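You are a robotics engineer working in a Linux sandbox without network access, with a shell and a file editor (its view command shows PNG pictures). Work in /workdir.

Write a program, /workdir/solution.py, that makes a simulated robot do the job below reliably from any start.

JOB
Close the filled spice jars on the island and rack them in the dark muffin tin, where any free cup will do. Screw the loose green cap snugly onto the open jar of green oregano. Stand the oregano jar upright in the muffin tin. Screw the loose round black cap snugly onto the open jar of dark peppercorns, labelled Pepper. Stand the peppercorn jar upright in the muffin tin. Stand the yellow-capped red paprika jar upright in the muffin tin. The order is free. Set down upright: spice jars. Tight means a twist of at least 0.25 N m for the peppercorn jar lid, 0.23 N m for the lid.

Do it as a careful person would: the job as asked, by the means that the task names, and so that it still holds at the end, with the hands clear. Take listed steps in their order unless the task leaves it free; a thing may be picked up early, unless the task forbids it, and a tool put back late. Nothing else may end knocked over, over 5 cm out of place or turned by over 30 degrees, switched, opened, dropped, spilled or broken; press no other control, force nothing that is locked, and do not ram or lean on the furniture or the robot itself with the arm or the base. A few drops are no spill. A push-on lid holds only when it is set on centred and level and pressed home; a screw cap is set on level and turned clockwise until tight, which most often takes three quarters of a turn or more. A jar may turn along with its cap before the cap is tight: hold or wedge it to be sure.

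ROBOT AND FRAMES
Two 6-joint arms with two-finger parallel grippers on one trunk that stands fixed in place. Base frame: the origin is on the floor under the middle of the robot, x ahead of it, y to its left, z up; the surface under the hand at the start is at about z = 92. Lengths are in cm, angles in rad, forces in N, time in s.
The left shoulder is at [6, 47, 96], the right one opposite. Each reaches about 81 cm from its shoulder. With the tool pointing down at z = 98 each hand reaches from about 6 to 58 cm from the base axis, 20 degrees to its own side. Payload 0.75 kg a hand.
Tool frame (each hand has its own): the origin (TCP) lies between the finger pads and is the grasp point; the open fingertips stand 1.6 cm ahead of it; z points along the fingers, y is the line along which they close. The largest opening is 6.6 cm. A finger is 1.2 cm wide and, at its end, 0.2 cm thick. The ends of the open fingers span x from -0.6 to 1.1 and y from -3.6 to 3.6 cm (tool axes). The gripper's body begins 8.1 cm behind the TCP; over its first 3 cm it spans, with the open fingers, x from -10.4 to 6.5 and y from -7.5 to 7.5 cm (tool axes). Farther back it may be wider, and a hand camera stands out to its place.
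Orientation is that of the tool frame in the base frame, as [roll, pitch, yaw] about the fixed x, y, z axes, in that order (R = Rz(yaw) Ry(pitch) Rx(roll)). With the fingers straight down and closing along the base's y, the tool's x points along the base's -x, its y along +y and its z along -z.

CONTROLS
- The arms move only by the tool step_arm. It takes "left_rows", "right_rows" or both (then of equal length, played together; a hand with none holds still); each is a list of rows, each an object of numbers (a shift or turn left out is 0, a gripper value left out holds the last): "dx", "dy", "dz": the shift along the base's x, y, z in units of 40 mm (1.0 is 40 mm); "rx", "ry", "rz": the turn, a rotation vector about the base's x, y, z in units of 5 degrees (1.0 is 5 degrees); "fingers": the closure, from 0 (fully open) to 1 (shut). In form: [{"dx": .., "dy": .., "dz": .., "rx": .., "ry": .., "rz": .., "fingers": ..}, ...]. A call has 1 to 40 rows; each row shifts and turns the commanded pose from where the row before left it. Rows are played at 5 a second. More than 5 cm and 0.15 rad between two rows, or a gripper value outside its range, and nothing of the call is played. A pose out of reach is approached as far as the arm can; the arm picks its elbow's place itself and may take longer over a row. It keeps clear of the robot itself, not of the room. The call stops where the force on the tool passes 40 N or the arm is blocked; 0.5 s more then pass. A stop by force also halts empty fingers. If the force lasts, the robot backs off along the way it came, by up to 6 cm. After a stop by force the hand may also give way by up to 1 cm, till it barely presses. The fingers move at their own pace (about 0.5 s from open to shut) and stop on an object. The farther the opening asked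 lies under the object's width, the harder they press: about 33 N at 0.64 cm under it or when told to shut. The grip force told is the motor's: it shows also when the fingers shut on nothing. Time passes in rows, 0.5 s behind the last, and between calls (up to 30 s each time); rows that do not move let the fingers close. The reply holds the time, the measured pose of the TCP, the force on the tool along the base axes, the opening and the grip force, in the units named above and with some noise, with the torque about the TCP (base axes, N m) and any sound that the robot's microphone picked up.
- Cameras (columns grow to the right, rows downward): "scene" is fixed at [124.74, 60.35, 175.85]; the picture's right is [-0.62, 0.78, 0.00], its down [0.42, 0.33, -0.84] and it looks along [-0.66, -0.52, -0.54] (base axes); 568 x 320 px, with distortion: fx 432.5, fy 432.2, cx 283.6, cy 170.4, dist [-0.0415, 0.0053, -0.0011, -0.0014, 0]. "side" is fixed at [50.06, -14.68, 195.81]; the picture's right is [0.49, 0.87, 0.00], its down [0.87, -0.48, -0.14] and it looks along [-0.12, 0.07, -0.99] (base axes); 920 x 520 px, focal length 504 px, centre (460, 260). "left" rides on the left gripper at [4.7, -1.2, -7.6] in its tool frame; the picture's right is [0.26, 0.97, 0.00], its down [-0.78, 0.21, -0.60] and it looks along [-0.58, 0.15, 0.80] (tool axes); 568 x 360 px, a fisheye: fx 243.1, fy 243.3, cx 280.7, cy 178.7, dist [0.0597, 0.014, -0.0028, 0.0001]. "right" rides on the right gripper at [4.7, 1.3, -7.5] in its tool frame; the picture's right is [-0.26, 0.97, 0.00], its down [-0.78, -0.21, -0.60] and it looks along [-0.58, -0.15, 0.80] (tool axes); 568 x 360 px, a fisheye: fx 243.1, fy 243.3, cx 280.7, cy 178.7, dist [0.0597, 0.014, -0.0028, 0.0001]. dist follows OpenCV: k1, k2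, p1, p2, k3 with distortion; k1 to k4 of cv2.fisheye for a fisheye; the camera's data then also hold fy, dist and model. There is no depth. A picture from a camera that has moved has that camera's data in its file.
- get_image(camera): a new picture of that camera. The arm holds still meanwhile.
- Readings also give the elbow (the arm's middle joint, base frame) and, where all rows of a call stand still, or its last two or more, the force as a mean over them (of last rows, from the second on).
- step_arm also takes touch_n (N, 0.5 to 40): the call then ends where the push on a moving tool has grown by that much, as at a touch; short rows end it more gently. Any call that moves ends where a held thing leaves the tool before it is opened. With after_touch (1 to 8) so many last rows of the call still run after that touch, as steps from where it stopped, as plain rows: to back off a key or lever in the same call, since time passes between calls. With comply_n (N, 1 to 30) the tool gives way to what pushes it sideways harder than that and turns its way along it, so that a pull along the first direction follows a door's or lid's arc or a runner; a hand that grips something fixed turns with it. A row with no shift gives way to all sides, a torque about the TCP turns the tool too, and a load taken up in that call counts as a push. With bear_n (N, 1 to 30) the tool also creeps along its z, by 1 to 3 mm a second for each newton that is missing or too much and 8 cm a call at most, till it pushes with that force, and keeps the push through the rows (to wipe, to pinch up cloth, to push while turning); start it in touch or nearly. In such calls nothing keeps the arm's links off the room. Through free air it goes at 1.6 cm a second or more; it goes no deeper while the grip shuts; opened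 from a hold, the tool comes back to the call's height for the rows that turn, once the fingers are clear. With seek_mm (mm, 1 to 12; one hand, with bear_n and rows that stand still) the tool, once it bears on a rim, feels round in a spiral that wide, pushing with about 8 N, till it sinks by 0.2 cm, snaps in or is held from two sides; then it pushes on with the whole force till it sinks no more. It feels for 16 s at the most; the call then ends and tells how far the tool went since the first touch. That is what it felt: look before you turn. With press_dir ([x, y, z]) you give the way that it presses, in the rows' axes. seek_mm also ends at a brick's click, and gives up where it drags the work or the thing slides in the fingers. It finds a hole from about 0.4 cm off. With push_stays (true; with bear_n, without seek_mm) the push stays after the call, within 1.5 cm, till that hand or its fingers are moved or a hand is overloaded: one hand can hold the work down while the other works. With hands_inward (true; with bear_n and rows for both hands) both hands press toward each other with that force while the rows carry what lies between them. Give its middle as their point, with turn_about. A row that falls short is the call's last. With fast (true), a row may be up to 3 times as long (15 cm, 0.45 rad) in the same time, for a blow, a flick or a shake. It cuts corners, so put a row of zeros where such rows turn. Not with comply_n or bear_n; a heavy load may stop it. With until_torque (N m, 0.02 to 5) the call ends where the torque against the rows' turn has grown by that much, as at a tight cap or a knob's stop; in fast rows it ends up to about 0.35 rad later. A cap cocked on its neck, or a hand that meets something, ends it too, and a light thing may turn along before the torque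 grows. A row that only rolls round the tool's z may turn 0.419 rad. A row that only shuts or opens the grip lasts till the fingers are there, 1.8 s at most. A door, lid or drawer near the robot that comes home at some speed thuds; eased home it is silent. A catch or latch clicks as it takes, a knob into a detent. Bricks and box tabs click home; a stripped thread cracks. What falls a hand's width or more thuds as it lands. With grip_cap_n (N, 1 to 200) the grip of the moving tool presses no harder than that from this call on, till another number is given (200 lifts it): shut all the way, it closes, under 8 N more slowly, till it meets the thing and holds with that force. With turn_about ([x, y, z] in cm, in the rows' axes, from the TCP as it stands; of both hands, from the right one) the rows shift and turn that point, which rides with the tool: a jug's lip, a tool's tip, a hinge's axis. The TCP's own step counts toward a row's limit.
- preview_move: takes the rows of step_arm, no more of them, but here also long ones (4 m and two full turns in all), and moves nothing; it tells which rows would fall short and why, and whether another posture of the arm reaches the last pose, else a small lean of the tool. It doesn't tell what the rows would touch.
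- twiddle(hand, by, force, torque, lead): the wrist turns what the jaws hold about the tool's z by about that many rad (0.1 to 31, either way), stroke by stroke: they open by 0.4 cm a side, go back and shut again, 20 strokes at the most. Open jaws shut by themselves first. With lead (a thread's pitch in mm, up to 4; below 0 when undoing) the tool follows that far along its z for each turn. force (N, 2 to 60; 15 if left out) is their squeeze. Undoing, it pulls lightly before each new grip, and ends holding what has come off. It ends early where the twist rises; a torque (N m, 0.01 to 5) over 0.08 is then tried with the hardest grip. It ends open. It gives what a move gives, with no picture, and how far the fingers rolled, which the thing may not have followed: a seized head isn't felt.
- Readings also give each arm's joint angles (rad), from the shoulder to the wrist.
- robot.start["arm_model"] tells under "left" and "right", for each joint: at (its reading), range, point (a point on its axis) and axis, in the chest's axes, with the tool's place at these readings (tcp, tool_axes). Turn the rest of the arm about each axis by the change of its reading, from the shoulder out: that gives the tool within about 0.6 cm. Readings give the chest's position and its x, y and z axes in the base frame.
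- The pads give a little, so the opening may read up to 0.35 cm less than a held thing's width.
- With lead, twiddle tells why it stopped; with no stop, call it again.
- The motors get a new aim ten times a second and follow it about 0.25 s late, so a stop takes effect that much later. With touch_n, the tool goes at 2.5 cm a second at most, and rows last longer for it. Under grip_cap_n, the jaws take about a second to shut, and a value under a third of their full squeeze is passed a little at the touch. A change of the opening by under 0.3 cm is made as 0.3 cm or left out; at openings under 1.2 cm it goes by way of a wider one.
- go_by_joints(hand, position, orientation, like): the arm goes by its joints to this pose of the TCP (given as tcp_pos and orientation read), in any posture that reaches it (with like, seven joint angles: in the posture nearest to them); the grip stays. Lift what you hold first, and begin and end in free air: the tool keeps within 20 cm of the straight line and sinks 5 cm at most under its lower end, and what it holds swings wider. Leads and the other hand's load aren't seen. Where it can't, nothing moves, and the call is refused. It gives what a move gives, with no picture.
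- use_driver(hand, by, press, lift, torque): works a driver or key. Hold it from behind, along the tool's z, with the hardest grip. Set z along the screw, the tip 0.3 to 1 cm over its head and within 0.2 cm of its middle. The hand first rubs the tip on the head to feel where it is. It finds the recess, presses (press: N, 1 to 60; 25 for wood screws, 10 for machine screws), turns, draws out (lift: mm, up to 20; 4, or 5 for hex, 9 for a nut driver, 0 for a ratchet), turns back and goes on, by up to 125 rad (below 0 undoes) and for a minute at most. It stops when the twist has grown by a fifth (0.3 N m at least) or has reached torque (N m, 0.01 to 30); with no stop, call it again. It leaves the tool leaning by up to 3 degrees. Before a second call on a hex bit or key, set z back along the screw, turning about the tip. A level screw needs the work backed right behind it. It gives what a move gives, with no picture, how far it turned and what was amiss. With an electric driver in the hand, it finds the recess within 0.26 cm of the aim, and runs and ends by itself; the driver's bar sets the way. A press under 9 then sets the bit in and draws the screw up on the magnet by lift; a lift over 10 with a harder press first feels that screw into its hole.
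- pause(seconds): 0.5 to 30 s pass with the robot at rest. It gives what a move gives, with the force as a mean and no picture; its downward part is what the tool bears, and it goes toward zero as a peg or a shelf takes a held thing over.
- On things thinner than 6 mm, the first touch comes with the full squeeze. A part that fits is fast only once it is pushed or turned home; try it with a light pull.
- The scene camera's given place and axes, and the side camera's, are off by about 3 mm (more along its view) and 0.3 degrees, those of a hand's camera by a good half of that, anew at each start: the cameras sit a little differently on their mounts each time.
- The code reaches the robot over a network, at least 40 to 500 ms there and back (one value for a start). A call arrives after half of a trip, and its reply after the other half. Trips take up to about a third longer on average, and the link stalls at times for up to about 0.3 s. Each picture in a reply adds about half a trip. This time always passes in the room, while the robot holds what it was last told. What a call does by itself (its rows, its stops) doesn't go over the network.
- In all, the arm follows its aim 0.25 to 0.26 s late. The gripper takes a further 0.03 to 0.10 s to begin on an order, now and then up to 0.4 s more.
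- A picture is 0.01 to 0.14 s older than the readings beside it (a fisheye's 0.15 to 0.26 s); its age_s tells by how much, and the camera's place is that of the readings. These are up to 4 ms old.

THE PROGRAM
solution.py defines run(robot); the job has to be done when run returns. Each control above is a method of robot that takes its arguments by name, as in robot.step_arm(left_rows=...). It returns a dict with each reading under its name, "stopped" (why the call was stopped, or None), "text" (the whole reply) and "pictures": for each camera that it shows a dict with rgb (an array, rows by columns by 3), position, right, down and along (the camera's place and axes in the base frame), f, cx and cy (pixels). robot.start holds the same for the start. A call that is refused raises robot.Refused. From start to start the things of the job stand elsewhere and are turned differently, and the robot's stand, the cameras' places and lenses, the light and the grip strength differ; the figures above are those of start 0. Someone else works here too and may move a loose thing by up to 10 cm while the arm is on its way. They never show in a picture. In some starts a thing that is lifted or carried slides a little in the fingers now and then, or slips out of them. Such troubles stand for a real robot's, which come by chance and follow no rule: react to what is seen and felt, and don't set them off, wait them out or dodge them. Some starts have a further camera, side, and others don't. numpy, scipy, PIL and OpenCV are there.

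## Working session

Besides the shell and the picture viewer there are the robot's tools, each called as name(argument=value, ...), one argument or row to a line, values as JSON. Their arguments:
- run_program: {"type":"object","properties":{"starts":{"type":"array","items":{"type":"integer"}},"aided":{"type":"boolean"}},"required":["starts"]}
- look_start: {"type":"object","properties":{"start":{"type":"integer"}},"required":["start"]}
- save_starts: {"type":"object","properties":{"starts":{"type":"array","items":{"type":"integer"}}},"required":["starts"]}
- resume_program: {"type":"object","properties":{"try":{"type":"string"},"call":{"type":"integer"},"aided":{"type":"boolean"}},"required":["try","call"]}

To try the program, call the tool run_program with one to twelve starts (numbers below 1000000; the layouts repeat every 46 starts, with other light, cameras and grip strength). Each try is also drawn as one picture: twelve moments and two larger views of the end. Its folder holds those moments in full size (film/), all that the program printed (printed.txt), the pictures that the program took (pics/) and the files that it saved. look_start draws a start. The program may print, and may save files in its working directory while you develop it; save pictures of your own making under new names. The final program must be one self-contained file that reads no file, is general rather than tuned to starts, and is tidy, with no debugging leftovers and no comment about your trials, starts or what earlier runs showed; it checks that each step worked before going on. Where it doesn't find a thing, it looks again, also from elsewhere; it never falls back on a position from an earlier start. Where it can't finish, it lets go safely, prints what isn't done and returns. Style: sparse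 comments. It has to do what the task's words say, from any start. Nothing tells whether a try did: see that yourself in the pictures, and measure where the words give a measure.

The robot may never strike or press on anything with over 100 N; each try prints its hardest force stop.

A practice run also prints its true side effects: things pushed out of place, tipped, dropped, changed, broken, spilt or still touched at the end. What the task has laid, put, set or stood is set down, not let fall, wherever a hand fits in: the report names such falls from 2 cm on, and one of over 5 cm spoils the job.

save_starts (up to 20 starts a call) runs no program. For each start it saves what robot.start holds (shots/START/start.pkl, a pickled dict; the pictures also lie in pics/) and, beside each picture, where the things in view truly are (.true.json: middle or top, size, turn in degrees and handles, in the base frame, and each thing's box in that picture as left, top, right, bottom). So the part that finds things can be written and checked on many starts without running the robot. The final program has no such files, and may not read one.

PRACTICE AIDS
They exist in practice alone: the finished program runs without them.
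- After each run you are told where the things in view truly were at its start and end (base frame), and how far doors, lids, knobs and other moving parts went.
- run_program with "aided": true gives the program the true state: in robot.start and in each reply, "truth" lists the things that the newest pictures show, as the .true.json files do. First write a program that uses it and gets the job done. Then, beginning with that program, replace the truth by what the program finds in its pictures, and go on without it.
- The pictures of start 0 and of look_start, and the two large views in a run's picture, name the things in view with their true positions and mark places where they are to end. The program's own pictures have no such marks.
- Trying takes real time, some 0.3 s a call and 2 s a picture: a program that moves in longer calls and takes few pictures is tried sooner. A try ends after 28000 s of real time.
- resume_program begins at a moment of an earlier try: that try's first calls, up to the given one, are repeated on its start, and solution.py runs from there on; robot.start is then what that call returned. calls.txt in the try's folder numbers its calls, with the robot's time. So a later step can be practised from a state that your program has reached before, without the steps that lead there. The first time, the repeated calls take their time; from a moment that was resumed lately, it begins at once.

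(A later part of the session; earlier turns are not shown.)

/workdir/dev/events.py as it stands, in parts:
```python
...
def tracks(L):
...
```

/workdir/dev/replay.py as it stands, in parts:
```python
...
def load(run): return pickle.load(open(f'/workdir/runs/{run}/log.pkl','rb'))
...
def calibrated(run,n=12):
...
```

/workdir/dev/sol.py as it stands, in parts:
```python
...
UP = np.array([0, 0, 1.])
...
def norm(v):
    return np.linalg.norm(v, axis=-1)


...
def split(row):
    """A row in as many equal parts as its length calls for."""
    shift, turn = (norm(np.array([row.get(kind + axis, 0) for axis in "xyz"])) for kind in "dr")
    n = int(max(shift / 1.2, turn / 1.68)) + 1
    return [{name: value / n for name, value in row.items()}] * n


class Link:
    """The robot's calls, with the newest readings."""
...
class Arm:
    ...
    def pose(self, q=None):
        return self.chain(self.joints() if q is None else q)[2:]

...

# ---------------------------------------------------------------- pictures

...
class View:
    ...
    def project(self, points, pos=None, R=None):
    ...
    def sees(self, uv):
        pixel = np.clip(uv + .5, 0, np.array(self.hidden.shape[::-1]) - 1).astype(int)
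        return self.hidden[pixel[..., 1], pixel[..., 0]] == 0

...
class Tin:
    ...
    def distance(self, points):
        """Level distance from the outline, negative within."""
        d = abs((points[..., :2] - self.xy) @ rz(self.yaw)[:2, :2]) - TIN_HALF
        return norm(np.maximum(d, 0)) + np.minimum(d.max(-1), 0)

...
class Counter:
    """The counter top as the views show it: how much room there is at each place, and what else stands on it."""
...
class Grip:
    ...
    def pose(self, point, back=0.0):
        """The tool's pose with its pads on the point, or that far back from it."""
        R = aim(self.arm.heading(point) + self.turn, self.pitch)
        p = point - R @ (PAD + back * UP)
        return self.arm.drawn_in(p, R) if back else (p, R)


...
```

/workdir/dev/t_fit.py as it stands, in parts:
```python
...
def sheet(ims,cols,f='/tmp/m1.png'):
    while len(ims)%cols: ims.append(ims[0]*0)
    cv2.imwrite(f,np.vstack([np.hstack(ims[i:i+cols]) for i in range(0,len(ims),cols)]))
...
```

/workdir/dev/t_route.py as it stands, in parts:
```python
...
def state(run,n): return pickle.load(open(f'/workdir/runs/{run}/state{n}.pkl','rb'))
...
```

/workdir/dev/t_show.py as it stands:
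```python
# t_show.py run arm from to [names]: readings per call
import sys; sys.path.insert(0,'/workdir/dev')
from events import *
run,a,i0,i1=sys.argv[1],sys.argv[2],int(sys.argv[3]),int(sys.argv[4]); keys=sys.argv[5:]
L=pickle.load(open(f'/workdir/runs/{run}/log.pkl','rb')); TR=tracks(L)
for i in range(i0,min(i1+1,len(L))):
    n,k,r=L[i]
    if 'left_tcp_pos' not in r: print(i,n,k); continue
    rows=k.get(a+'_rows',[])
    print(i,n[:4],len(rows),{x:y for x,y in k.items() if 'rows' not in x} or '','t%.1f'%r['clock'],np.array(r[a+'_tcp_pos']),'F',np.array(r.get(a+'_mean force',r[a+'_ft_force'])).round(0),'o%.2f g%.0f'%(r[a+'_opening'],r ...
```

```bash
cd /workdir; python dev/events.py 022_start{1,2,6,7,9,10,11,13} 019_start{1,2,3,6,7,9} 2>&1 | grep -v "move " | cut -c1-190 | grep -E "^0|SLIDE|DROP" | head -90
```

```text
022_start1
  #122 SLIDE spijar-13 left [1.4 1.1 0.7] [1.4 0.7 0.5] tilt 1 6 z 102.3 open 3.95
  #122 SLIDE lidlid-13 left [-2.3  1.  -1.9] [-2.2  0.8 -2.1] tilt 1 6 z 106.7 open 3.95
  #155 SLIDE lidlid21 left [0.4 0.4 1. ] [-0.2 -0.2  1.1] tilt 0 3 z 107.1 open 3.72
  #158 SLIDE lidlid21 left [-0.2 -0.2  1. ] [-0.3 -0.2  1.1] tilt 4 10 z 103.9 open 3.72
  #159 SLIDE lidlid21 left [-0.3 -0.2  1.1] [-0.3 -0.1  1.1] tilt 10 0 z 102.0 open 3.72
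  #163 SLIDE lidlid21 left [-0.4 -0.1  1.1] [0.6 0.1 1. ] tilt 1 1 z 101.7 open 3.72
  #163 SLIDE spijar15 left [-0.4 -0.   5.8] [ 0.6 -0.   5.7] tilt 1 1 z 97.0 open 3.72
  #323 SLIDE peplid7 left [0.2 0.6 1.1] [ 0.  -0.2  1. ] tilt 0 3 z 110.0 open 3.72
  #327 SLIDE peplid7 left [ 0.1 -0.1  1. ] [0.6 0.3 0.9] tilt 2 3 z 95.6 open 3.72
  #376 SLIDE peplid7 left [0.5 0.3 1. ] [-0.1 -0.2  1. ] tilt 0 3 z 109.7 open 3.72
  #379 SLIDE peplid7 left [-0.1 -0.1  1. ] [-0.2 -0.1  1.1] tilt 3 9 z 106.5 open 3.72
  #380 SLIDE peplid7 left [-0.2 -0.1  1.1] [-0.2 -0.2  1. ] tilt 9 2 z 105.4 open 3.72
  #382 SLIDE peplid7 left [-0.2 -0.1  1. ] [-0.2 -0.1  1. ] tilt 1 8 z 105.2 open 3.72
  #383 SLIDE peplid7 left [-0.2 -0.1  1. ] [-0.2 -0.2  1.1] tilt 8 13 z 105.4 open 3.72
  #388 SLIDE peplid7 left [-0.2 -0.1  1. ] [-0.2 -0.1  1. ] tilt 12 20 z 106.4 open 3.72
  #390 SLIDE peplid7 left [-0.2 -0.1  1.1] [-0.2 -0.2  1. ] tilt 21 12 z 104.7 open 3.72
  #393 SLIDE pepjar0 left [-0.3  0.1  7. ] [0.  0.1 7.3] tilt 1 3 z 98.2 open 3.72
  #398 SLIDE peplid7 left [-0.2 -0.1  1.1] [-0.2 -0.1  1. ] tilt 11 19 z 106.5 open 3.72
  #400 SLIDE peplid7 left [-0.2 -0.1  1.1] [-0.2 -0.1  1.1] tilt 20 11 z 104.6 open 3.72
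  #407 SLIDE peplid7 left [-0.2 -0.1  1. ] [-0.2 -0.2  1.1] tilt 11 19 z 106.3 open 3.72
  #409 SLIDE peplid7 left [-0.2 -0.1  1.1] [-0.2 -0.1  1. ] tilt 20 12 z 105.8 open 3.72
  #410 SLIDE peplid7 left [-0.2 -0.1  1. ] [-0.2 -0.2  1. ] tilt 12 6 z 105.2 open 3.69
  #424 SLIDE pepjar0 left [-0.5  0.1  6.8] [ 0.4 -0.1  6.6] tilt 1 4 z 98.2 open 3.69
  #424 SLIDE peplid7 left [-0.1 -0.2  0.9] [0.8 0.1 0.9] tilt 6 4 z 103.9 open 3.69
  #426 DROP peplid7 [ 41.1  13.6 104.1] [ 41.1  12.9 103.8] tilt 4 0 L [ 41.   12.8 104.9] R [ 27.9 -58.2 117.2]
022_start2
  #100 SLIDE spijar-12 left [1.5 2.  0.5] [1.3 2.5 0.5] tilt 0 0 z 98.9 open 4.17
  #100 SLIDE lidlid-12 left [-2.6  2.4 -1.4] [-2.8  2.9 -1.3] tilt 0 0 z 103.4 open 4.17
  #103 SLIDE lidlid-12 left [-2.8  2.7 -1.3] [1.6 2.5 0.9] tilt 0 12 z 103.3 open 3.88
  #103 SLIDE spijar-12 left [1.2 2.4 0.5] [5.4 1.2 2.7] tilt 0 12 z 99.0 open 3.88
  #110 SLIDE spijar-12 left [5.4 0.9 2.9] [4.8 0.2 3.6] tilt 12 18 z 97.2 open 3.88
  #110 SLIDE lidlid-12 left [1.6 2.2 0.9] [1.2 1.5 1.2] tilt 12 18 z 101.5 open 3.88
  #114 SLIDE spijar-12 left [4.8 0.2 3.6] [5.  0.6 3.5] tilt 18 19 z 97.2 open 3.88
  #114 SLIDE lidlid-12 left [1.3 1.5 1.2] [1.6 1.9 1. ] tilt 18 19 z 101.4 open 3.88
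  #116 SLIDE spijar-12 left [5.  0.8 3.5] [5.4 0.4 3.6] tilt 19 18 z 97.2 open 3.92
  #116 SLIDE lidlid-12 left [1.6 2.1 1. ] [1.9 1.7 1.1] tilt 19 18 z 101.4 open 3.92
  #117 SLIDE spijar-12 left [5.4 0.4 3.6] [5.3 1.  3.4] tilt 18 19 z 97.2 open 3.88
  #117 SLIDE lidlid-12 left [1.9 1.7 1.1] [1.8 2.3 1. ] tilt 18 19 z 101.4 open 3.88
  #118 SLIDE spijar-12 left [5.3 1.  3.4] [4.9 1.1 3.8] tilt 19 20 z 97.2 open 3.88
  #120 SLIDE spijar-12 left [4.9 0.8 3.9] [5.2 0.2 3.6] tilt 20 19 z 97.2 open 3.88
  #120 SLIDE lidlid-12 left [1.6 2.1 1.1] [1.7 1.5 1.1] tilt 20 19 z 101.4 open 3.88
  #134 SLIDE spijar-12 left [5.  0.8 3.5] [5.3 0.3 3.5] tilt 18 17 z 97.2 open 3.88
  #134 SLIDE lidlid-12 left [1.5 2.  1. ] [1.7 1.6 1.1] tilt 18 17 z 101.5 open 3.88
  #137 SLIDE lidlid-12 left [1.7 1.8 1. ] [1.5 2.3 1. ] tilt 18 18 z 101.4 open 3.85
  #137 SLIDE spijar-12 left [5.2 0.6 3.3] [4.9 1.2 3.6] tilt 18 18 z 97.2 open 3.85
022_start6
  #66 SLIDE spijar-29 right [ 1.4 -0.1  0.7] [ 4.4 -0.2 -1.5] tilt 1 11 z 100.4 open 2.61
  #69 DROP spijar-29 [ 59.3  -9.9 100.4] [63.5 -6.7 97.1] tilt 10 64 L [ 27.8  57.4 116.9] R [ 62.2  -7.5 103.1]
  #69 DROP lidlid-29 [ 58.7 -10.3 104.8] [66.6 -4.1 99. ] tilt 10 64 L [ 27.8  57.4 116.9] R [ 62.2  -7.5 103.1]
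  #109 SLIDE lidlid2 left [-0.1 -0.1  1.2] [0.7 0.1 1.2] tilt 0 4 z 107.3 open 3.77
  #112 SLIDE lidlid2 left [0.8 0.2 1.2] [0.7 0.1 1.2] tilt 4 9 z 104.1 open 3.77
  #114 SLIDE lidlid2 left [0.7 0.1 1.1] [0.7 0.1 1.2] tilt 10 1 z 102.9 open 3.77
  #116 SLIDE spijar11 left [ 0.5 -0.1  7. ] [0.2 0.1 7.3] tilt 3 0 z 97.0 open 3.77
  #121 SLIDE lidlid2 left [0.7 0.1 1.1] [0.7 0.1 1.2] tilt 1 8 z 104.1 open 3.77
  #123 SLIDE lidlid2 left [0.6 0.1 1.2] [0.7 0.1 1.2] tilt 9 1 z 102.9 open 3.77
  #125 SLIDE spijar11 left [ 0.6 -0.1  7.1] [ 0.3 -0.1  7.5] tilt 2 0 z 97.0 open 3.77
  #130 SLIDE lidlid2 left [0.7 0.1 1.2] [0.6 0.1 1.1] tilt 1 9 z 104.1 open 3.77
  #132 SLIDE lidlid2 left [0.6 0.1 1.1] [0.7 0.1 1.2] tilt 9 1 z 102.3 open 3.77
  #133 SLIDE spijar11 left [0.6 0.1 6.5] [0.7 0.  6. ] tilt 0 1 z 97.0 open 3.77
  #136 SLIDE lidlid2 left [0.7 0.1 1.2] [-0.1 -0.   1.2] tilt 1 1 z 101.7 open 3.77
  #136 SLIDE spijar11 left [0.7 0.  5.9] [-0.1  0.   5.9] tilt 1 1 z 97.0 open 3.77
  #268 SLIDE pepjar-5 right [ 0.7 -0.3  0. ] [ 2.5 -0.3  2.2] tilt 1 7 z 98.3 open 4.26
  #293 SLIDE peplid-12 right [ 0.2 -0.3  1. ] [0.1 0.3 1.2] tilt 1 4 z 109.8 open 3.68
  #296 SLIDE peplid-12 right [0.1 0.3 1.3] [0.2 0.4 1.4] tilt 3 10 z 106.0 open 3.68
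  #298 SLIDE peplid-12 right [0.1 0.3 1.3] [0.1 0.2 1.3] tilt 10 2 z 105.3 open 3.68
  #306 SLIDE peplid-12 right [0.2 0.4 1.3] [0.2 0.3 1.3] tilt 0 10 z 106.3 open 3.68
  #308 SLIDE peplid-12 right [0.2 0.2 1.3] [0.1 0.3 1.3] tilt 10 1 z 104.1 open 3.68
  #312 SLIDE peplid-12 right [0.2 0.3 1.3] [ 0.2 -0.3  1.2] tilt 1 1 z 103.8 open 3.68
  #312 SLIDE pepjar-5 right [0.1 0.3 7. ] [ 0.3 -0.3  6.8] tilt 1 1 z 98.2 open 3.68
  #383 SLIDE pepjar-5 right [ 1.5 -0.2 -0.6] [ 1.4 -0.3 -0.6] tilt 1 20 z 102.8 open 4.06
  #383 SLIDE peplid-12 right [-2.9 -0.2 -3.8] [-3.8 -0.4 -2.1] tilt 1 20 z 107.9 open 4.06
  #386 SLIDE spijar-29 right [4.1 0.1 5.3] [4.5 0.7 5.5] tilt 43 47 z 97.1 open 4.03
  #389 SLIDE spijar-29 right [4.7 0.3 5.6] [2.8 0.7 4.1] tilt 51 35 z 97.4 open 4.06
  #389 SLIDE pepjar-5 right [ 1.4 -0.2 -0.7] [ 1.3 -0.3 -0.8] tilt 21 27 z 101.4 open 4.06
  #389 SLIDE peplid-12 right [-3.9 -0.4 -2. ] [-4.1 -0.4 -1.4] tilt 21 27 z 106.2 open 4.06
  #392 DROP spijar-29 [63.  -6.2 97.4] [63.2 -6.5 97. ] tilt 35 52 L [ 28.6  57.8 117.9] R [ 61.6  -7.6 102. ]
  #392 DROP pepjar-5 [ 60.8  -8.7 101.4] [ 61.5  -9.4 100.1] tilt 27 61 L [ 28.6  57.8 117.9] R [ 61.6  -7.6 102. ]
  #392 DROP lidlid-29 [ 63.9  -3.9 101. ] [65.7 -3.9 99.7] tilt 35 52 L [ 28.6  57.8 117.9] R [ 61.6  -7.6 102. ]
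  #392 DROP peplid-12 [ 62.8  -7.3 106.2] [ 65.3  -6.7 102.7] tilt 27 61 L [ 28.6  57.8 117.9] R [ 61.6  -7.6 102. ]
022_start7
  #168 SLIDE lidlid17 left [ 0.  -0.2  0.9] [0.5 0.1 1. ] tilt 0 3 z 107.4 open 3.75
  #171 SLIDE lidlid17 left [0.5 0.1 1. ] [0.6 0.1 0.8] tilt 3 10 z 103.8 open 3.75
  #173 SLIDE spijar17 left [0.2 0.5 8. ] [0.7 0.  6.3] tilt 0 0 z 97.0 open 3.75
  #173 SLIDE lidlid17 left [0.5 0.1 0.9] [0.6 0.1 0.9] tilt 10 1 z 102.4 open 3.75
  #174 SLIDE spijar17 left [0.7 0.  6.3] [ 0.6 -0.   5.7] tilt 0 0 z 97.0 open 3.75
  #177 SLIDE lidlid17 left [0.6 0.1 0.9] [-0.1 -0.1  1. ] tilt 1 1 z 101.7 open 3.75
  #177 SLIDE spijar17 left [ 0.6 -0.   5.7] [-0.1  0.   5.7] tilt 1 1 z 97.0 open 3.75
  #230 SLIDE spijar17 right [0.6 0.5 5.4] [ 0.6 -0.6  5.4] tilt 1 0 z 97.0 open 3.78
  #230 SLIDE lidlid17 right [0.5 0.3 0.8] [ 0.3 -0.4  0.8] tilt 1 0 z 101.6 open 3.78
```

```bash
cd /workdir; cat > dev/ev2.py <<'EOF'
# ev2.py run...: big slips and moves from an aided log (calibrated tool frame)
from replay import *
from events import tracks
def ev(run):
    L=load(run); TR=tracks(L); cal,_=pickle.load(open(f'/workdir/runs/{run}/cal.pkl','rb'))
    class R_: start=L[0][2]
    link=Link(R_); arms={n:Arm(link,n) for n in ('left','right')}
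    for n in arms: arms[n].zero=cal[n][:6]
    last={}
    for i,((n,k,r),now) in enumerate(zip(L,TR)):
        if 'left_tcp_pos' not in r: continue
        link.last=r
        for key,t in now.items():
            c=np.array(t['centre'],float); rel=None
            if 'lid' in key and any('jar' in k2 and 'lid' not in k2 and norm(c-t2['centre'])<8.2 and c[2]>t2['centre'][2]-1 for k2,t2 in now.items()): last.pop(key,None); continue
            for a,arm in arms.items():
                p,R=arm.pose()
                if r[a+'_gripper_force']>5 and norm((c-p)[:2])<4.5 and abs(c[2]-p[2])<5 and 'tin' not in key: rel=(a,(c-p)@R,r[a+'_opening'])
            if key in last:
                j,c0,rel0,t0=last[key]; T='t%s>%s'%(t0.get('tilt'),t.get('tilt'))
                if rel and rel0 and rel[0]==rel0[0]:
                    if norm(rel[1]-rel0[1])>.4 or 'lid' not in key and abs(t['tilt']-t0['tilt'])>7: print(' #%d slide'%i,key,rel0[1].round(1),rel[1].round(1),T,'z%.1f'%c[2],'o%.2f>%.2f'%(rel0[2],rel[2]),'rows',len(k.get(rel[0]+'_rows',[])))
                elif (norm(c-c0)>1.1 or abs(t.get('tilt',0)-t0.get('tilt',0))>12) and not (rel and i-j>1): print(' #%d..%d %s'%(j,i,'drop' if rel0 else 'move'),key,c0,c,T)
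            last[key]=(i,c,rel,t)
if __name__=='__main__':
    for run in sys.argv[1:]: print(run); ev(run)
EOF
python dev/ev2.py 022_start{1,7,9,10,11,13} 2>&1 | cut -c1-150 | head -70
```

```text
022_start1
 #122 slide spijar-13 [1.4 0.  0.7] [ 0.9 -0.   0.6] t1>6 z102.3 o3.95>3.95 rows 40
 #155 slide lidlid21 [-0.3  0.2  1.1] [ 0.5 -0.5  1.2] t0>3 z107.1 o3.72>3.72 rows 26
 #323 slide peplid7 [ 0.1 -0.2  1.3] [ 0.8 -0.5  1.1] t0>3 z110.0 o3.72>3.72 rows 18
 #327 slide peplid7 [ 0.8 -0.4  1.1] [-0.2  0.2  1. ] t2>3 z95.6 o3.72>3.72 rows 24
 #376 slide peplid7 [-0.2  0.2  1.1] [ 0.7 -0.5  1.1] t0>3 z109.7 o3.72>3.72 rows 25
022_start7
 #168 slide lidlid17 [ 0.5 -0.4  1.2] [0.4 0.4 1.2] t0>3 z107.4 o3.75>3.75 rows 27
 #392..393 move pepjar10 [35.7  9.6 98.2] [35.4 10.8 98.2] t1>1
 #791..792 drop pepjar10 [35.7 10.6 99.9] [35.8 10.7 98.1] t1>0
022_start9
 #174 slide lidlid0 [0.5 0.  1.3] [-0.1  0.1  1.3] t0>4 z107.8 o3.80>3.80 rows 29
 #271 slide lidlid0 [0.5 0.1 1.1] [-0.3  0.1  1.2] t0>3 z107.4 o3.72>3.72 rows 27
 #343 slide spijar11 [1.4 0.2 0.4] [1.9 0.5 0.6] t1>2 z100.8 o4.13>4.08 rows 31
 #407 slide peplid-13 [-0.1  0.2  1.1] [ 0.8 -0.3  1.5] t0>4 z109.6 o3.69>3.69 rows 32
022_start10
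 #266 slide pepjar-20 [ 1.1 -0.  -0.5] [ 0.9  0.  -0.5] t6>28 z98.6 o4.10>4.09 rows 3
 #265..266 move spijar-32 [ 66.8 -17.4  97.4] [ 64.7 -18.6  97.4] t0>0
 #265..266 move muftin-5 [66.7 -5.5 93.6] [64.1 -6.8 93.6] t0>0
 #267 slide pepjar-20 [ 0.9  0.  -0.5] [ 0.6 -0.  -0.6] t28>43 z98.2 o4.09>4.09 rows 3
 #563 slide spijar3 [1.2 0.2 0.7] [1.4 0.1 0.7] t0>17 z101.1 o4.16>4.09 rows 28
 #575..576 drop spijar3 [48.1  8.3 97.2] [47.   9.2 97. ] t16>1
 #708 slide spijar3 [1.3 0.1 0.7] [ 5.4 -0.1 -0.6] t1>41 z100.1 o4.12>3.53 rows 15
 #718 slide spijar3 [ 5.2 -0.1 -1. ] [ 5.1 -0.1 -1.8] t47>55 z96.4 o3.53>3.53 rows 3
 #722..723 move spijar3 [44.4 11.2 95.4] [43.2  9.8 94.2] t74>90
022_start11
 #103 slide lidlid10 [-0.2  0.   1.1] [ 0.5 -0.1  1.2] t0>4 z107.8 o3.72>3.72 rows 33
 #201 slide lidlid10 [-0.1 -0.1  1.1] [ 0.5 -0.1  1.1] t0>3 z107.3 o3.72>3.72 rows 26
 #296 slide lidlid10 [-0.1 -0.1  1.1] [ 0.5 -0.1  1.2] t0>3 z107.4 o3.72>3.72 rows 26
 #390 slide lidlid10 [-0.1 -0.2  1.2] [ 0.5 -0.1  1.3] t0>3 z107.2 o3.72>3.72 rows 26
 #484 slide lidlid10 [-0.2 -0.3  1. ] [ 0.5 -0.1  1.2] t0>2 z107.3 o3.72>3.72 rows 26
 #586 slide lidlid10 [-0.2 -0.2  1.2] [ 0.5 -0.1  1.3] t0>3 z107.3 o3.72>3.72 rows 26
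 #715 slide spijar19 [ 0.9 -0.3  1. ] [ 1.1 -0.6  1.2] t1>1 z100.8 o4.17>4.17 rows 40
 #772 slide peplid-3 [ 0.2 -0.4  1. ] [0.1 0.4 1. ] t1>3 z109.9 o3.75>3.75 rows 38
 #781..782 move pepjar2 [ 37.6 -12.3  98.2] [ 36.7 -13.   98.2] t1>1
022_start13
 #127 slide peplid-3 [ 0.6 -0.6  1. ] [-0.1  0.8  1. ] t0>5 z110.1 o3.69>3.69 rows 26
 #219 slide lidlid11 [0.5 0.8 1.1] [0.1 0.8 1. ] t0>1 z107.9 o3.72>3.72 rows 9
 #303..305 move pepjar3 [36.9 12.4 98.1] [39.2 11.9 98.1] t0>0
 #305 slide spijar17 [ 1.6 -0.6  0.1] [ 1.9 -0.3  0. ] t0>1 z101.0 o4.11>4.11 rows 40
```

```bash
cd /workdir; python dev/t_show.py 022_start10 right 250 273 pepjar muf | cut -c1-170; grep -E "^#2[4-7][0-9] " runs/022_start10/details.txt; cat runs/022_start10/printed.txt | head -5
```

```text
250 get_image {'camera': 'right'}
251 step 2  t469.0 [ 35.3 -22.6 102.4] F [-8. -9. -3.] o6.61 g0 muftin [67.  -5.4 93.6] t0 pepjar [ 37.1 -21.1  98.1] t0
252 paus 0 {'seconds': 0.5} t470.2 [ 35.3 -22.5 102.4] F [-7. -8. -2.] o6.61 g0 muftin [67.  -5.4 93.6] t0 pepjar [ 37.1 -21.1  98.1] t0
253 get_image {'camera': 'right'}
254 step 5  t472.3 [ 38.  -20.1  98.8] F [-9. -8. -2.] o6.61 g0 muftin [67.  -5.4 93.6] t0 pepjar [ 37.1 -21.1  98.1] t0
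255 step 2  t473.6 [ 38.1 -20.   98.8] F [-7. -7. -0.] o4.07 g25 muftin [67.  -5.4 93.6] t0 pepjar [ 37.1 -21.   98.2] t0
256 step 3  t474.8 [ 38. -20. 101.] F [  1.   1. -11.] o4.07 g25 muftin [67.  -5.4 93.6] t0 pepjar [ 37.  -21.  100.3] t0
257 paus 0 {'seconds': 0.5} t476.0 [ 38. -20. 101.] F [  2.   1. -11.] o4.07 g25 muftin [67.  -5.4 93.6] t0 pepjar [ 37.  -21.  100.4] t0
258 get_image {'camera': 'right'}
259 step 29  t483.2 [ 58.9  -9.  103.4] F [-20. -15.  -8.] o4.07 g25 muftin [67.  -5.4 93.6] t0 pepjar [ 57.9  -9.9 102.7] t1
260 paus 0 {'seconds': 0.5} t484.5 [ 59.   -9.  103.4] F [-21. -15.  -9.] o4.07 g25 muftin [67.  -5.4 93.6] t0 pepjar [ 57.9  -9.9 102.7] t1
261 get_image {'camera': 'right'}
262 step 1  t485.8 [ 59.1  -9.  102.4] F [22. 16.  3.] o4.07 g25 muftin [67.  -5.4 93.6] t0 pepjar [ 58.   -9.9 101.7] t0
263 step 1  t486.7 [ 58.8  -9.2 103.1] F [23. 15.  1.] o4.07 g25 muftin [67.  -5.4 93.6] t0 pepjar [ 57.8 -10.1 102.4] t0
264 step 1  t487.6 [ 58.8  -9.2 103.5] F [-17. -13.  -9.] o4.07 g25 muftin [67.  -5.4 93.6] t0 pepjar [ 57.7 -10.  102.8] t0
265 step 7  t489.7 [ 59.2  -8.8 101.4] F [13. 10. 14.] o4.10 g25 muftin [66.7 -5.5 93.6] t0 pepjar [ 58.2  -9.7 100.8] t6
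266 step 3  t491.0 [58.5 -9.2 98.9] F [-14. -12.  -4.] o4.09 g25 pepjar [ 57.5 -10.   98.6] t28 muftin [64.1 -6.8 93.6] t0
267 step 3  t492.3 [59.  -8.9 98.3] F [17. 10. 10.] o4.09 g24 muftin [64.1 -6.8 93.6] t0 pepjar [58.2 -9.6 98.2] t43
268 step 3  t493.6 [59.  -8.9 98.3] F [18. 13. 13.] o4.07 g26 muftin [64.1 -6.8 93.6] t0 pepjar [58.1 -9.5 98.1] t43
269 step 2  t494.7 [58.8 -9.1 98.4] F [-9. -6. -4.] o4.07 g25 muftin [63.9 -6.9 93.6] t0 pepjar [58.  -9.7 98.2] t45
270 step 2  t496.1 [58.8 -9.  98.5] F [4. 4. 2.] o6.57 g0 muftin [63.9 -6.9 93.6] t0 pepjar [57.7 -9.  97.8] t55
271 step 8  t498.4 [ 54.2 -12.2 105.5] F [17. 12.  3.] o6.57 g0 muftin [63.9 -6.9 93.6] t0 pepjar [57.7 -9.  97.8] t55
272 paus 0 {'seconds': 0.5} t499.6 [ 54.2 -12.2 105.4] F [16. 12.  2.] o6.57 g0 muftin [63.9 -6.9 93.6] t0 pepjar [57.7 -9.  97.8] t55
273 get_image {'camera': 'right'}
#247 loc pep d24 shift 0.67 err [0.18 0.26]
#250 loc pep d17 shift 0.24 err [0.38 0.39]
#253 loc pep d14 shift 0.36 err [0.65 0.63]
#255 grasp pep 4.07
#258 load pep slide 0.10 foot z 94.07 true 94.25 t0
#261 load pep slide -0.79 foot z 97.35 true 96.65 t1
#273 stands pep False 0.12 [-1.88 -0.8 ] ([57.7, -9.0, 97.8], 55)
#277 loc ore d23 shift 0.14 err [-0.09 -0.16]
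#50 papR36=1 #88 Crpep s S #128 Trpep !#137 Setback: the peppercorn jar is not where it was.
#163 Trpep !#172 Setback: the peppercorn jar is not where it was.
#192 Trpep #244 pepR48=5 The peppercorn jar cannot be made out in its cup.
#274 oreL60>38,12 #300 greR66>36,4 #326 Clore s s s s s !#388 Setback: the green cap does not go onto the oregano jar.
#422 Clore s s S #469 Tlore #545 oreL36=11 !#567 Setback: the muffin tin is not where it was.
```

```bash
cd /workdir; cat > dev/t_pics.py <<'EOF'
# t_pics.py run:call ... -> sheet of raw pictures
from t_fit import *
ims=[]; cache={}
cols=int(sys.argv[1])
for a in sys.argv[2:]:
    run,i=a.split(':'); L=cache.setdefault(run,None) or load(run); cache[run]=L
    p=list(L[int(i)][2]['pictures'].values())[0]; im=cv2.resize(p['rgb'][:,:,::-1],(568,360)).copy()
    cv2.putText(im,a[4:],(5,14),0,.5,(0,0,255),1); ims.append(im)
sheet(ims,cols)
EOF
grep -h "load" runs/022_start{9,7,11,1}/details.txt | grep -E "pap|ore|pep" | head -50; rm -f /tmp/m1.png; python dev/t_pics.py 3 022_start10:253 022_start10:258 022_start10:261 022_start7:455 022_start9:95 022_start13:149 022_start9:120 022_start7:783 022_start2:102
```

```text
#65 load pap slide -0.05 foot z 94.21 true 94.20 t0
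#69 load pap slide -0.04 foot z 95.88 true 95.70 t1
#95 load ore slide 2.27 foot z 91.41 true 93.70 t1
#98 load ore slide 0.05 foot z 94.30 true 96.60 t1
#120 load ore slide 2.26 foot z 91.41 true 93.80 t1
#123 load ore slide 0.05 foot z 94.49 true 96.80 t1
#145 load ore slide -0.16 foot z 93.79 true 93.70 t1
#148 load ore slide 0.02 foot z 94.49 true 94.40 t1
#342 load ore slide -0.02 foot z 93.76 true 93.70 t1
#345 load ore slide 0.38 foot z 96.07 true 95.90 t2
#375 load pep slide -0.23 foot z 94.11 true 93.95 t0
#378 load pep slide -0.03 foot z 94.97 true 94.85 t1
#475 load pep slide -0.15 foot z 94.04 true 93.75 t1
#478 load pep slide -0.11 foot z 97.21 true 96.85 t0
#68 load pap slide -0.40 foot z 94.35 true 94.00 t0
#72 load pap slide 0.00 foot z 97.00 true 96.80 t0
#97 load pep slide -0.13 foot z 94.13 true 93.95 t1
#100 load pep slide -0.10 foot z 93.85 true 93.65 t0
#197 load ore slide -0.11 foot z 94.25 true 94.10 t0
#200 load ore slide 0.01 foot z 93.20 true 92.90 t0
#276 load ore slide -0.27 foot z 94.25 true 94.00 t1
#280 load ore slide -0.06 foot z 97.71 true 97.50 t0
#783 load pep slide 3.08 foot z 90.86 true 93.95 t1
#786 load pep slide 0.33 foot z 94.02 true 97.45 t1
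#69 load pap slide -0.15 foot z 94.76 true 94.70 t1
#72 load pap slide -0.03 foot z 96.41 true 96.20 t0
#639 load ore slide -0.28 foot z 94.05 true 93.90 t1
#642 load ore slide 0.03 foot z 94.59 true 94.40 t1
#714 load ore slide -0.04 foot z 94.09 true 94.10 t1
#717 load ore slide -0.08 foot z 96.04 true 95.80 t1
#744 load pep slide -0.20 foot z 94.50 true 94.25 t0
#747 load pep slide -0.05 foot z 94.10 true 93.95 t0
#862 load pep slide -0.30 foot z 93.89 true 93.65 t1
#865 load pep slide 0.11 foot z 96.91 true 96.55 t0
#65 load pap slide -0.25 foot z 94.15 true 93.90 t1
#68 load pap slide 0.00 foot z 94.51 true 94.40 t1
#96 load pap slide -0.17 foot z 93.96 true 93.80 t1
#99 load pap slide 0.04 foot z 94.59 true 94.40 t1
#121 load pap slide 0.00 foot z 93.40 true 93.40 t1
#125 load pap slide 0.00 foot z 97.49 true 98.00 t2
#181 load ore slide -0.25 foot z 94.46 true 94.20 t0
#184 load ore slide 0.03 foot z 94.78 true 94.50 t1
#260 load ore slide -0.22 foot z 94.77 true 94.60 t1
#263 load ore slide 0.07 foot z 96.02 true 95.80 t1
#295 load pep slide -0.50 foot z 94.46 true 93.85 t1
#298 load pep slide 0.00 foot z 94.31 true 93.95 t0
#496 load pep slide -0.35 foot z 94.28 true 93.95 t0
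#499 load pep slide -0.03 foot z 97.31 true 97.05 t1
```

View /tmp/m1.png

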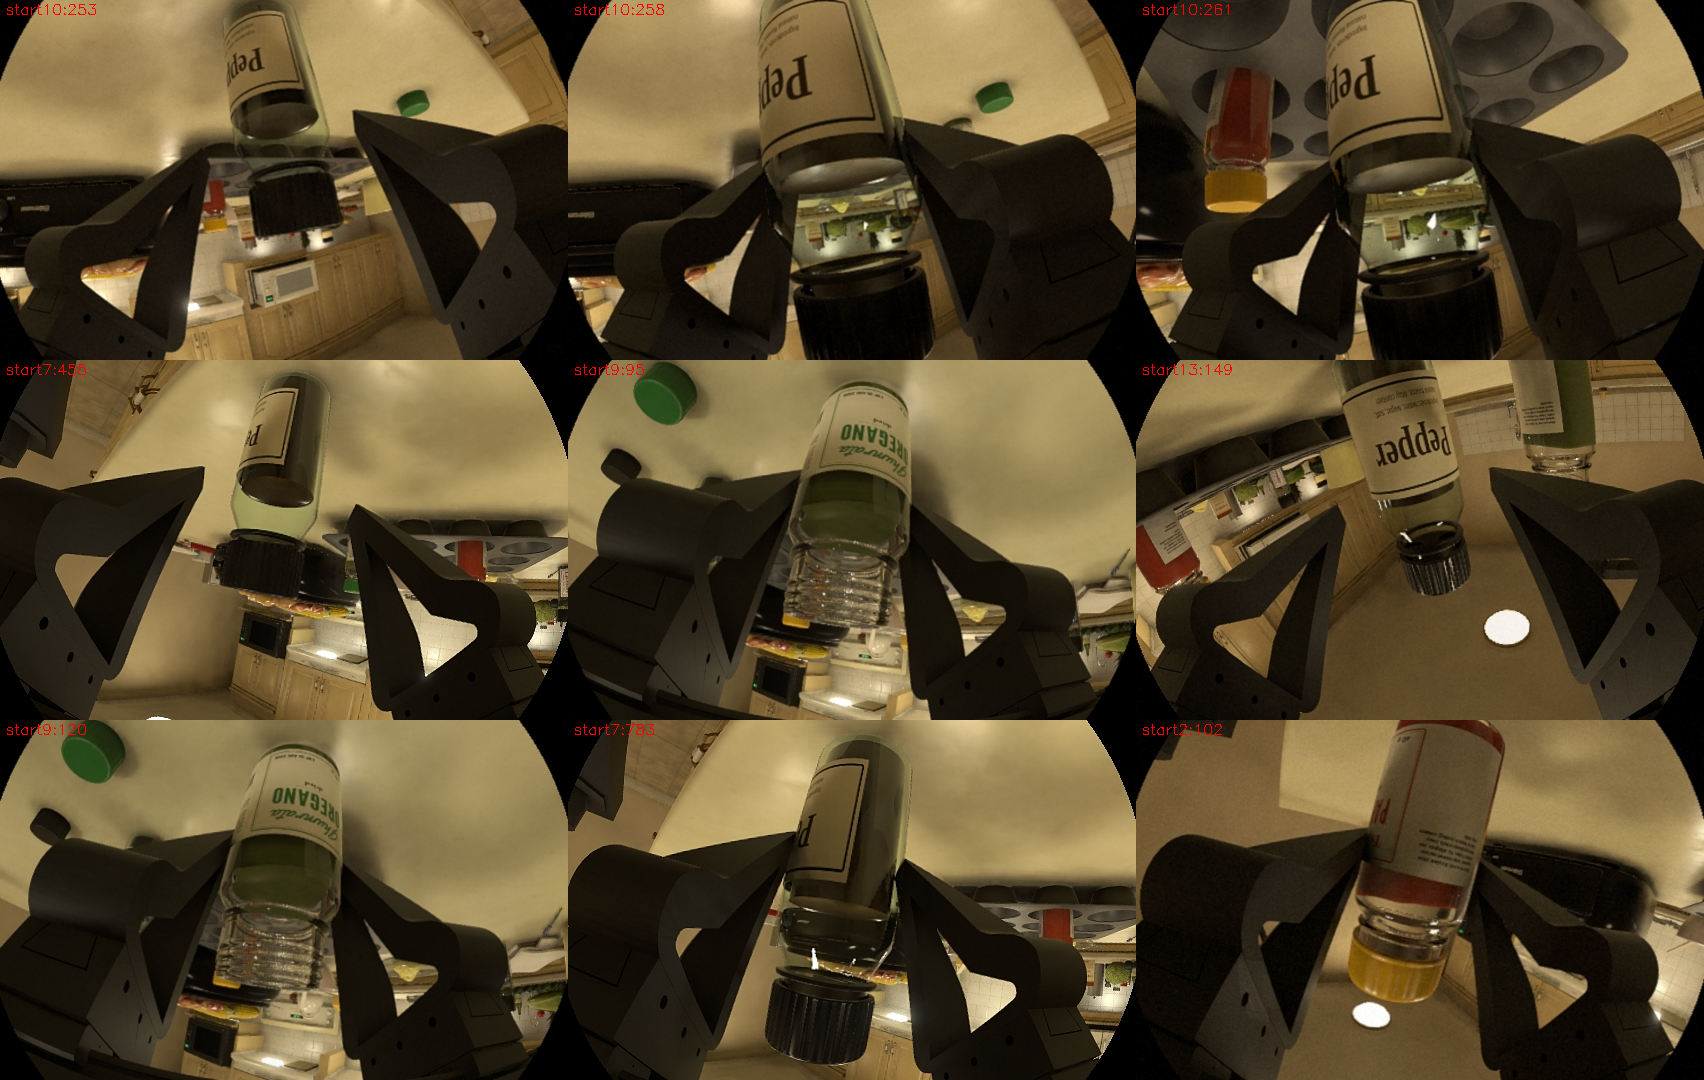

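```bash
cd /workdir; cat > dev/ds.py <<'EOF'
# dataset of hand views of jars with truth (in the program's frame)
from t_fit import *
from events import tracks
def frame(L,tin):
    t=[t for t in L[0][2]['truth'] if t['name']=='muffin tin'][0]; return np.r_[tin.xy-t['centre'][:2],0]
HALF={'pap':5,'ore':5,'pep':6.15}
def jar_views(run,far=28):
    L,tin,arms,cams,V=calibrated(run); TR=tracks(L); off=frame(L,tin); cur={}
    keys=sorted([k for k in TR[0] if k.startswith('spijar')],key=lambda k:int(k[6:]))
    for i,now in enumerate(TR):
        cur.update(now)
        if i in V and V[i].camera.arm:
            v=V[i]
            for k,t in now.items():
                if 'jar' not in k: continue
                kind='pep' if k.startswith('pep') else 'pap' if k==keys[0] else 'ore'
                c=np.array(t['centre'],float); foot=c-HALF[kind]*UP+off
                if norm(c-v.pos)>far or not v.sees(v.project(c+off+np.outer([-2,0,2],UP))).all() or t['tilt']>1: continue
                lid=[u for k2,u in cur.items() if 'lid' in k2 and norm(np.subtract(u['centre'],c)[:2])<1 and 4<u['centre'][2]-c[2]<6.2]
                held=v.state[v.name+'_gripper_force']>5 and norm((np.array(v.state[v.name+'_tcp_pos'])-c)[:2])<4 and v.state[v.name+'_opening']>3.9
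                yield dict(run=run,i=i,v=v,kind=kind,foot=foot,capped=bool(lid) or kind=='pap',top=lid[0]['centre'][2]-c[2]+HALF[kind]+(1.1 if kind=='pep' else .9) if lid else 0,held=held,racked=tin.distance(c)<0,yaw=t['yaw'])
RUNS=['022_start%d'%k for k in (1,2,6,7,9,10,11,13)]
if __name__=='__main__':
    D=[d for r in RUNS for d in jar_views(r)]
    for d in D: d['v'].state=None; d['v'].truth=None
    pickle.dump(D,open('/tmp/D.pkl','wb'))
    import collections; print(collections.Counter((d['kind'],d['capped'],d['held'],bool(d['racked'])) for d in D))
EOF
sed -i 's/^if __name__==.__main__.:$/if __name__=="__main__":/' dev/ds.py; time python dev/ds.py; python dev/ev2.py 019_start{1,2,3,6,7,9} 2>&1 | grep -E "^0|drop|move|jar" | cut -c1-130 | head -40
```

```text
019_start1
019_start2
 #70 slide spijar-12 [1.1 0.3 0.9] [ 1.3 -0.1  1.9] t1>1 z101.0 o4.17>4.09 rows 36
 #129..130 move spijar25 [39.4 25.3 97. ] [38.3 24.5 97.2] t0>14
019_start3
 #68 slide spijar-20 [1.7 0.5 0.8] [1.3 0.3 0.7] t2>1 z102.5 o3.96>3.98 rows 25
019_start6
019_start7
 #61..62 drop spijar-9 [34.1 -9.8 98.7] [ 35.7 -18.1  94.2] t2>90
 #62..63 move spijar-9 [ 35.7 -18.1  94.2] [ 34.5 -18.6  94.2] t90>90
 #258 slide pepjar10 [ 0.7 -0.4  0.1] [ 1.6 -0.4  2.1] t0>1 z98.9 o4.41>4.41 rows 3
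 #259 slide pepjar10 [ 1.6 -0.4  2.1] [ 2.1 -0.4  2.4] t1>4 z98.3 o4.41>4.41 rows 26
 #267 slide pepjar10 [ 2.  -0.5  2.1] [ 1.8 -0.5  1.6] t0>0 z98.1 o4.41>4.38 rows 3
 #268 slide pepjar10 [ 1.8 -0.5  1.6] [ 1.5 -0.4  1.1] t0>0 z98.1 o4.38>4.41 rows 3
 #269 slide pepjar10 [ 1.5 -0.4  1.1] [ 1.3 -0.4  0.6] t0>0 z98.1 o4.41>4.41 rows 3
 #270 slide pepjar10 [ 1.3 -0.4  0.6] [ 0.9 -0.4  0.2] t0>0 z98.1 o4.41>4.41 rows 3
 #271 slide pepjar10 [ 0.9 -0.4  0.2] [ 0.6 -0.4 -0.4] t0>0 z98.1 o4.41>4.41 rows 3
 #272 slide pepjar10 [ 0.6 -0.4 -0.4] [-0.  -0.4 -1.4] t0>0 z98.1 o4.41>4.38 rows 3
 #273 slide pepjar10 [-0.  -0.4 -1.4] [-0.3 -0.4 -2.2] t0>0 z98.1 o4.38>4.41 rows 3
 #346 slide pepjar10 [ 0.8 -0.4  0.1] [ 1.  -0.4  0.7] t0>1 z100.0 o4.41>4.41 rows 3
 #347 slide pepjar10 [ 1.  -0.4  0.7] [ 1.2 -0.5  1.1] t1>2 z99.0 o4.41>4.41 rows 26
 #396 slide pepjar10 [ 0.9 -0.4  0.3] [ 1.3 -0.4  1.3] t1>3 z98.6 o4.41>4.41 rows 26
 #441 slide pepjar10 [ 0.7 -0.4  0.1] [ 1.4 -0.4  1.4] t0>4 z98.6 o4.41>4.41 rows 26
 #510 slide pepjar10 [ 0.7 -0.4  0.1] [ 2.  -0.4  2.8] t0>0 z98.7 o4.41>4.41 rows 3
 #511 slide pepjar10 [ 2.  -0.4  2.8] [ 1.  -0.5  3.6] t0>1 z98.2 o4.41>4.41 rows 26
 #514 slide pepjar10 [ 1.1 -0.5  3.6] [ 0.7 -0.4  2.9] t3>0 z98.1 o4.41>4.38 rows 1
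 #517 slide pepjar10 [ 0.6 -0.4  2.7] [ 0.1 -0.4  1.8] t0>0 z98.1 o4.41>4.38 rows 3
 #518 slide pepjar10 [ 0.1 -0.4  1.8] [-0.2 -0.4  1.2] t0>0 z98.1 o4.38>4.44 rows 3
 #519 slide pepjar10 [-0.2 -0.4  1.2] [-0.9 -0.4  0.3] t0>0 z98.1 o4.44>4.41 rows 3
 #520 slide pepjar10 [-0.9 -0.4  0.3] [-1.2 -0.4 -0.3] t0>0 z98.1 o4.41>4.41 rows 3
 #521 slide pepjar10 [-1.2 -0.4 -0.3] [-1.6 -0.4 -1. ] t0>0 z98.1 o4.41>4.41 rows 3
 #522 slide pepjar10 [-1.6 -0.4 -1. ] [-1.9 -0.3 -1.6] t0>0 z98.1 o4.41>4.41 rows 3
 #523 slide pepjar10 [-1.9 -0.3 -1.6] [-2.1 -0.4 -2. ] t0>0 z98.1 o4.41>4.41 rows 3
019_start9
 #67 slide spijar-26 [0.8 0.4 1.3] [ 0.8 -0.1  1.3] t1>0 z100.0 o4.11>4.11 rows 3Traceback (most recent call last):
  File "/workdir/dev/ds.py", line 26, in <module>
    pickle.dump(D,open('/tmp/D.pkl','wb'))
    ~~~~~~~~~~~^^^^^^^^^^^^^^^^^^^^^^^^^^^
AttributeError: Can't get local object 'views_of.<locals>.R_'

real	0m13.129s
user	0m10.345s
sys	0m2.924s
```

```bash
cd /workdir; python dev/t_show.py 019_start7 left 253 260 pepjar | cut -c1-170;  python dev/t_show.py 019_start7 left 505 511 pepjar | cut -c1-170; for r in 1 6 7 9 11; do grep -h "grasp pep" runs/022_start$r/details.txt | tr '\n' ' '; echo; done; python dev/t_show.py 022_start7 left 779 783 pepjar | cut -c1-170;  python dev/t_show.py 022_start6 right 262 270 pepjar | cut -c1-170; python dev/t_show.py 019_start7 right 58 63 spijar-9 | cut -c1-170; grep -n "def fingers" -A4 runs/019_start7/solution.py;  grep -n "def grasp" -A6 runs/019_start7/solution.py
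```

```text
253 step 1  t530.6 [36.  -5.8 98.5] F [ 13. -24.   4.] o6.60 g0 pepjar [35.4 -6.  98.1] t0
254 step 1  t531.7 [35.9 -5.5 98. ] F [  7. -13.   5.] o6.60 g0 pepjar [35.4 -6.  98.1] t0
255 step 1  t532.9 [36.  -5.7 98.5] F [-11.  19.  -5.] o6.60 g0 pepjar [35.4 -6.  98.1] t0
256 step 1  t534.0 [36.1 -5.7 98.3] F [-12.  21.  -5.] o6.60 g0 pepjar [35.4 -6.  98.1] t0
257 step 2  t535.5 [36.2 -5.7 98.3] F [-8. 15. -1.] o4.41 g24 pepjar [35.8 -5.8 98.2] t0
258 step 3  t537.1 [ 36.3  -5.8 101.1] F [-3.  6. -9.] o4.41 g24 pepjar [35.9 -6.  98.9] t1
259 step 26  t543.3 [ 35.8  10.2 101. ] F [-9. 10. -5.] o4.41 g24 pepjar [35.4 10.1 98.3] t4
260 step 1  t544.4 [ 36.1  10.  101. ] F [ 0. -0. 12.] o4.41 g24 pepjar [35.6  9.9 98.2] t3
505 step 5  t1048.9 [36.  -5.8 98.2] F [-11.  18.  -2.] o6.60 g0 pepjar [35.4 -6.1 98.1] t0
506 step 1  t1050.0 [36.1 -5.9 98.4] F [-0.  1. -6.] o6.60 g0 pepjar [35.4 -6.1 98.1] t0
507 step 1  t1051.5 [35.9 -5.7 97.9] F [ 5. -9. -2.] o6.60 g0 pepjar [35.4 -6.1 98.1] t0
508 step 1  t1052.6 [36.  -5.8 98.2] F [-2.  3. -7.] o6.60 g0 pepjar [35.4 -6.1 98.1] t0
509 step 2  t1054.1 [36.  -5.8 98.3] F [ 1. -2. -3.] o4.41 g24 pepjar [35.6 -5.9 98.2] t0
510 step 3  t1056.3 [ 36.1  -5.9 101.7] F [ 10. -16.   3.] o4.41 g24 pepjar [35.8 -6.2 98.7] t0
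511 step 26  t1062.5 [ 35.7  10.3 101.5] F [-10.   9.  -2.] o4.41 g24 pepjar [36.2  8.9 98.2] t1
#292 grasp pep 4.41 #443 grasp pep 4.14 #493 grasp pep 4.52 
#264 grasp pep 4.49 #327 grasp pep 4.44 #379 grasp pep 4.09 
#94 grasp pep 4.26 #410 grasp pep 4.11 #780 grasp pep 4.56 
#372 grasp pep 4.39 #431 grasp pep 4.52 #472 grasp pep 4.39 
#741 grasp pep 4.48 #801 grasp pep 4.17 #859 grasp pep 4.42 
779 step 1  t1543.1 [35.4 11.5 98.2] F [ 11. -13.   0.] o6.57 g0 pepjar [35.7 10.6 98.1] t0
780 step 2  t1544.6 [35.4 11.5 98.2] F [  7. -10.  -0.] o4.56 g24 pepjar [35.7 10.6 98.2] t0
781 step 3  t1546.2 [ 35.4  11.6 100. ] F [  1.  -3. -12.] o4.56 g23 pepjar [ 35.6  10.6 100. ] t1
782 paus 0 {'seconds': 0.5} t1547.6 [ 35.4  11.6 100.1] F [  2.  -4. -11.] o4.56 g24 pepjar [ 35.7  10.6 100.1] t1
783 get_image {'camera': 'left'}
262 step 1  t441.9 [39.5 -4.6 98.8] F [-5. -6. -2.] o6.61 g0 pepjar [39.6 -5.1 98.1] t0
263 step 1  t442.7 [39.6 -4.5 98.5] F [ -9. -14.  -2.] o6.61 g0 pepjar [39.6 -5.1 98.1] t0
264 step 2  t443.9 [39.8 -4.4 98.5] F [-4. -6.  1.] o4.49 g33 pepjar [39.7 -5.  98.2] t0
265 step 3  t445.0 [ 39.8  -4.3 100.2] F [  1.   1. -10.] o4.49 g33 pepjar [39.7 -4.9 99.8] t1
266 paus 0 {'seconds': 0.5} t446.1 [ 39.8  -4.3 100.3] F [  1.   2. -11.] o4.49 g33 pepjar [39.7 -4.9 99.9] t1
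267 get_image {'camera': 'right'}
268 step 8  t449.1 [ 42.1 -15.2 101.5] F [12. 12.  1.] o4.26 g33 pepjar [ 41.7 -16.1  98.3] t7
269 paus 0 {'seconds': 0.5} t450.2 [ 42.1 -15.3 101.5] F [14. 11.  2.] o4.23 g32 pepjar [ 41.7 -16.1  98.3] t7
270 get_image {'camera': 'right'}
58 step 0  t132.3 [ 27.7 -58.  117. ] F [ 5. -2.  2.] o6.60 g0 spijar [33.7 -9.9 97. ] t0
59 step 0  t133.5 [ 27.7 -58.  117. ] F [ 5. -2.  2.] o6.60 g0 spijar [33.7 -9.9 97. ] t0
60 step 0  t135.2 [ 27.7 -58.  117. ] F [ 5. -1.  2.] o6.60 g0 spijar [33.9 -9.8 97. ] t1
61 step 0  t136.8 [ 27.7 -58.  117. ] F [ 5. -2.  1.] o6.60 g0 spijar [34.1 -9.8 98.7] t2
62 step 0  t139.5 [ 27.6 -58.  117. ] F [ 1. -1.  1.] o6.60 g0 spijar [ 35.7 -18.1  94.2] t90
63 step 0  t148.3 [ 27.7 -58.  117. ] F [-0. -0. -0.] o6.60 g0 spijar [ 34.5 -18.6  94.2] t90
253:    def fingers(self, closure, **options):
254-        self.send([{"fingers": float(closure)}, {}], **options)
255-        return self.opening()
256-
257-
1344:    def grasp(self, arm, thing):
1345-        if abs(arm.fingers(1) - (2 * thing.radius - .15)) > .6:
1346-            raise Moved(f"the {arm.name} hand missed the {thing.name}")
1347-
1348-    def pick(self, grip, thing):
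1349-        arm = grip.arm
1350-        self.approach(grip, thing)
```

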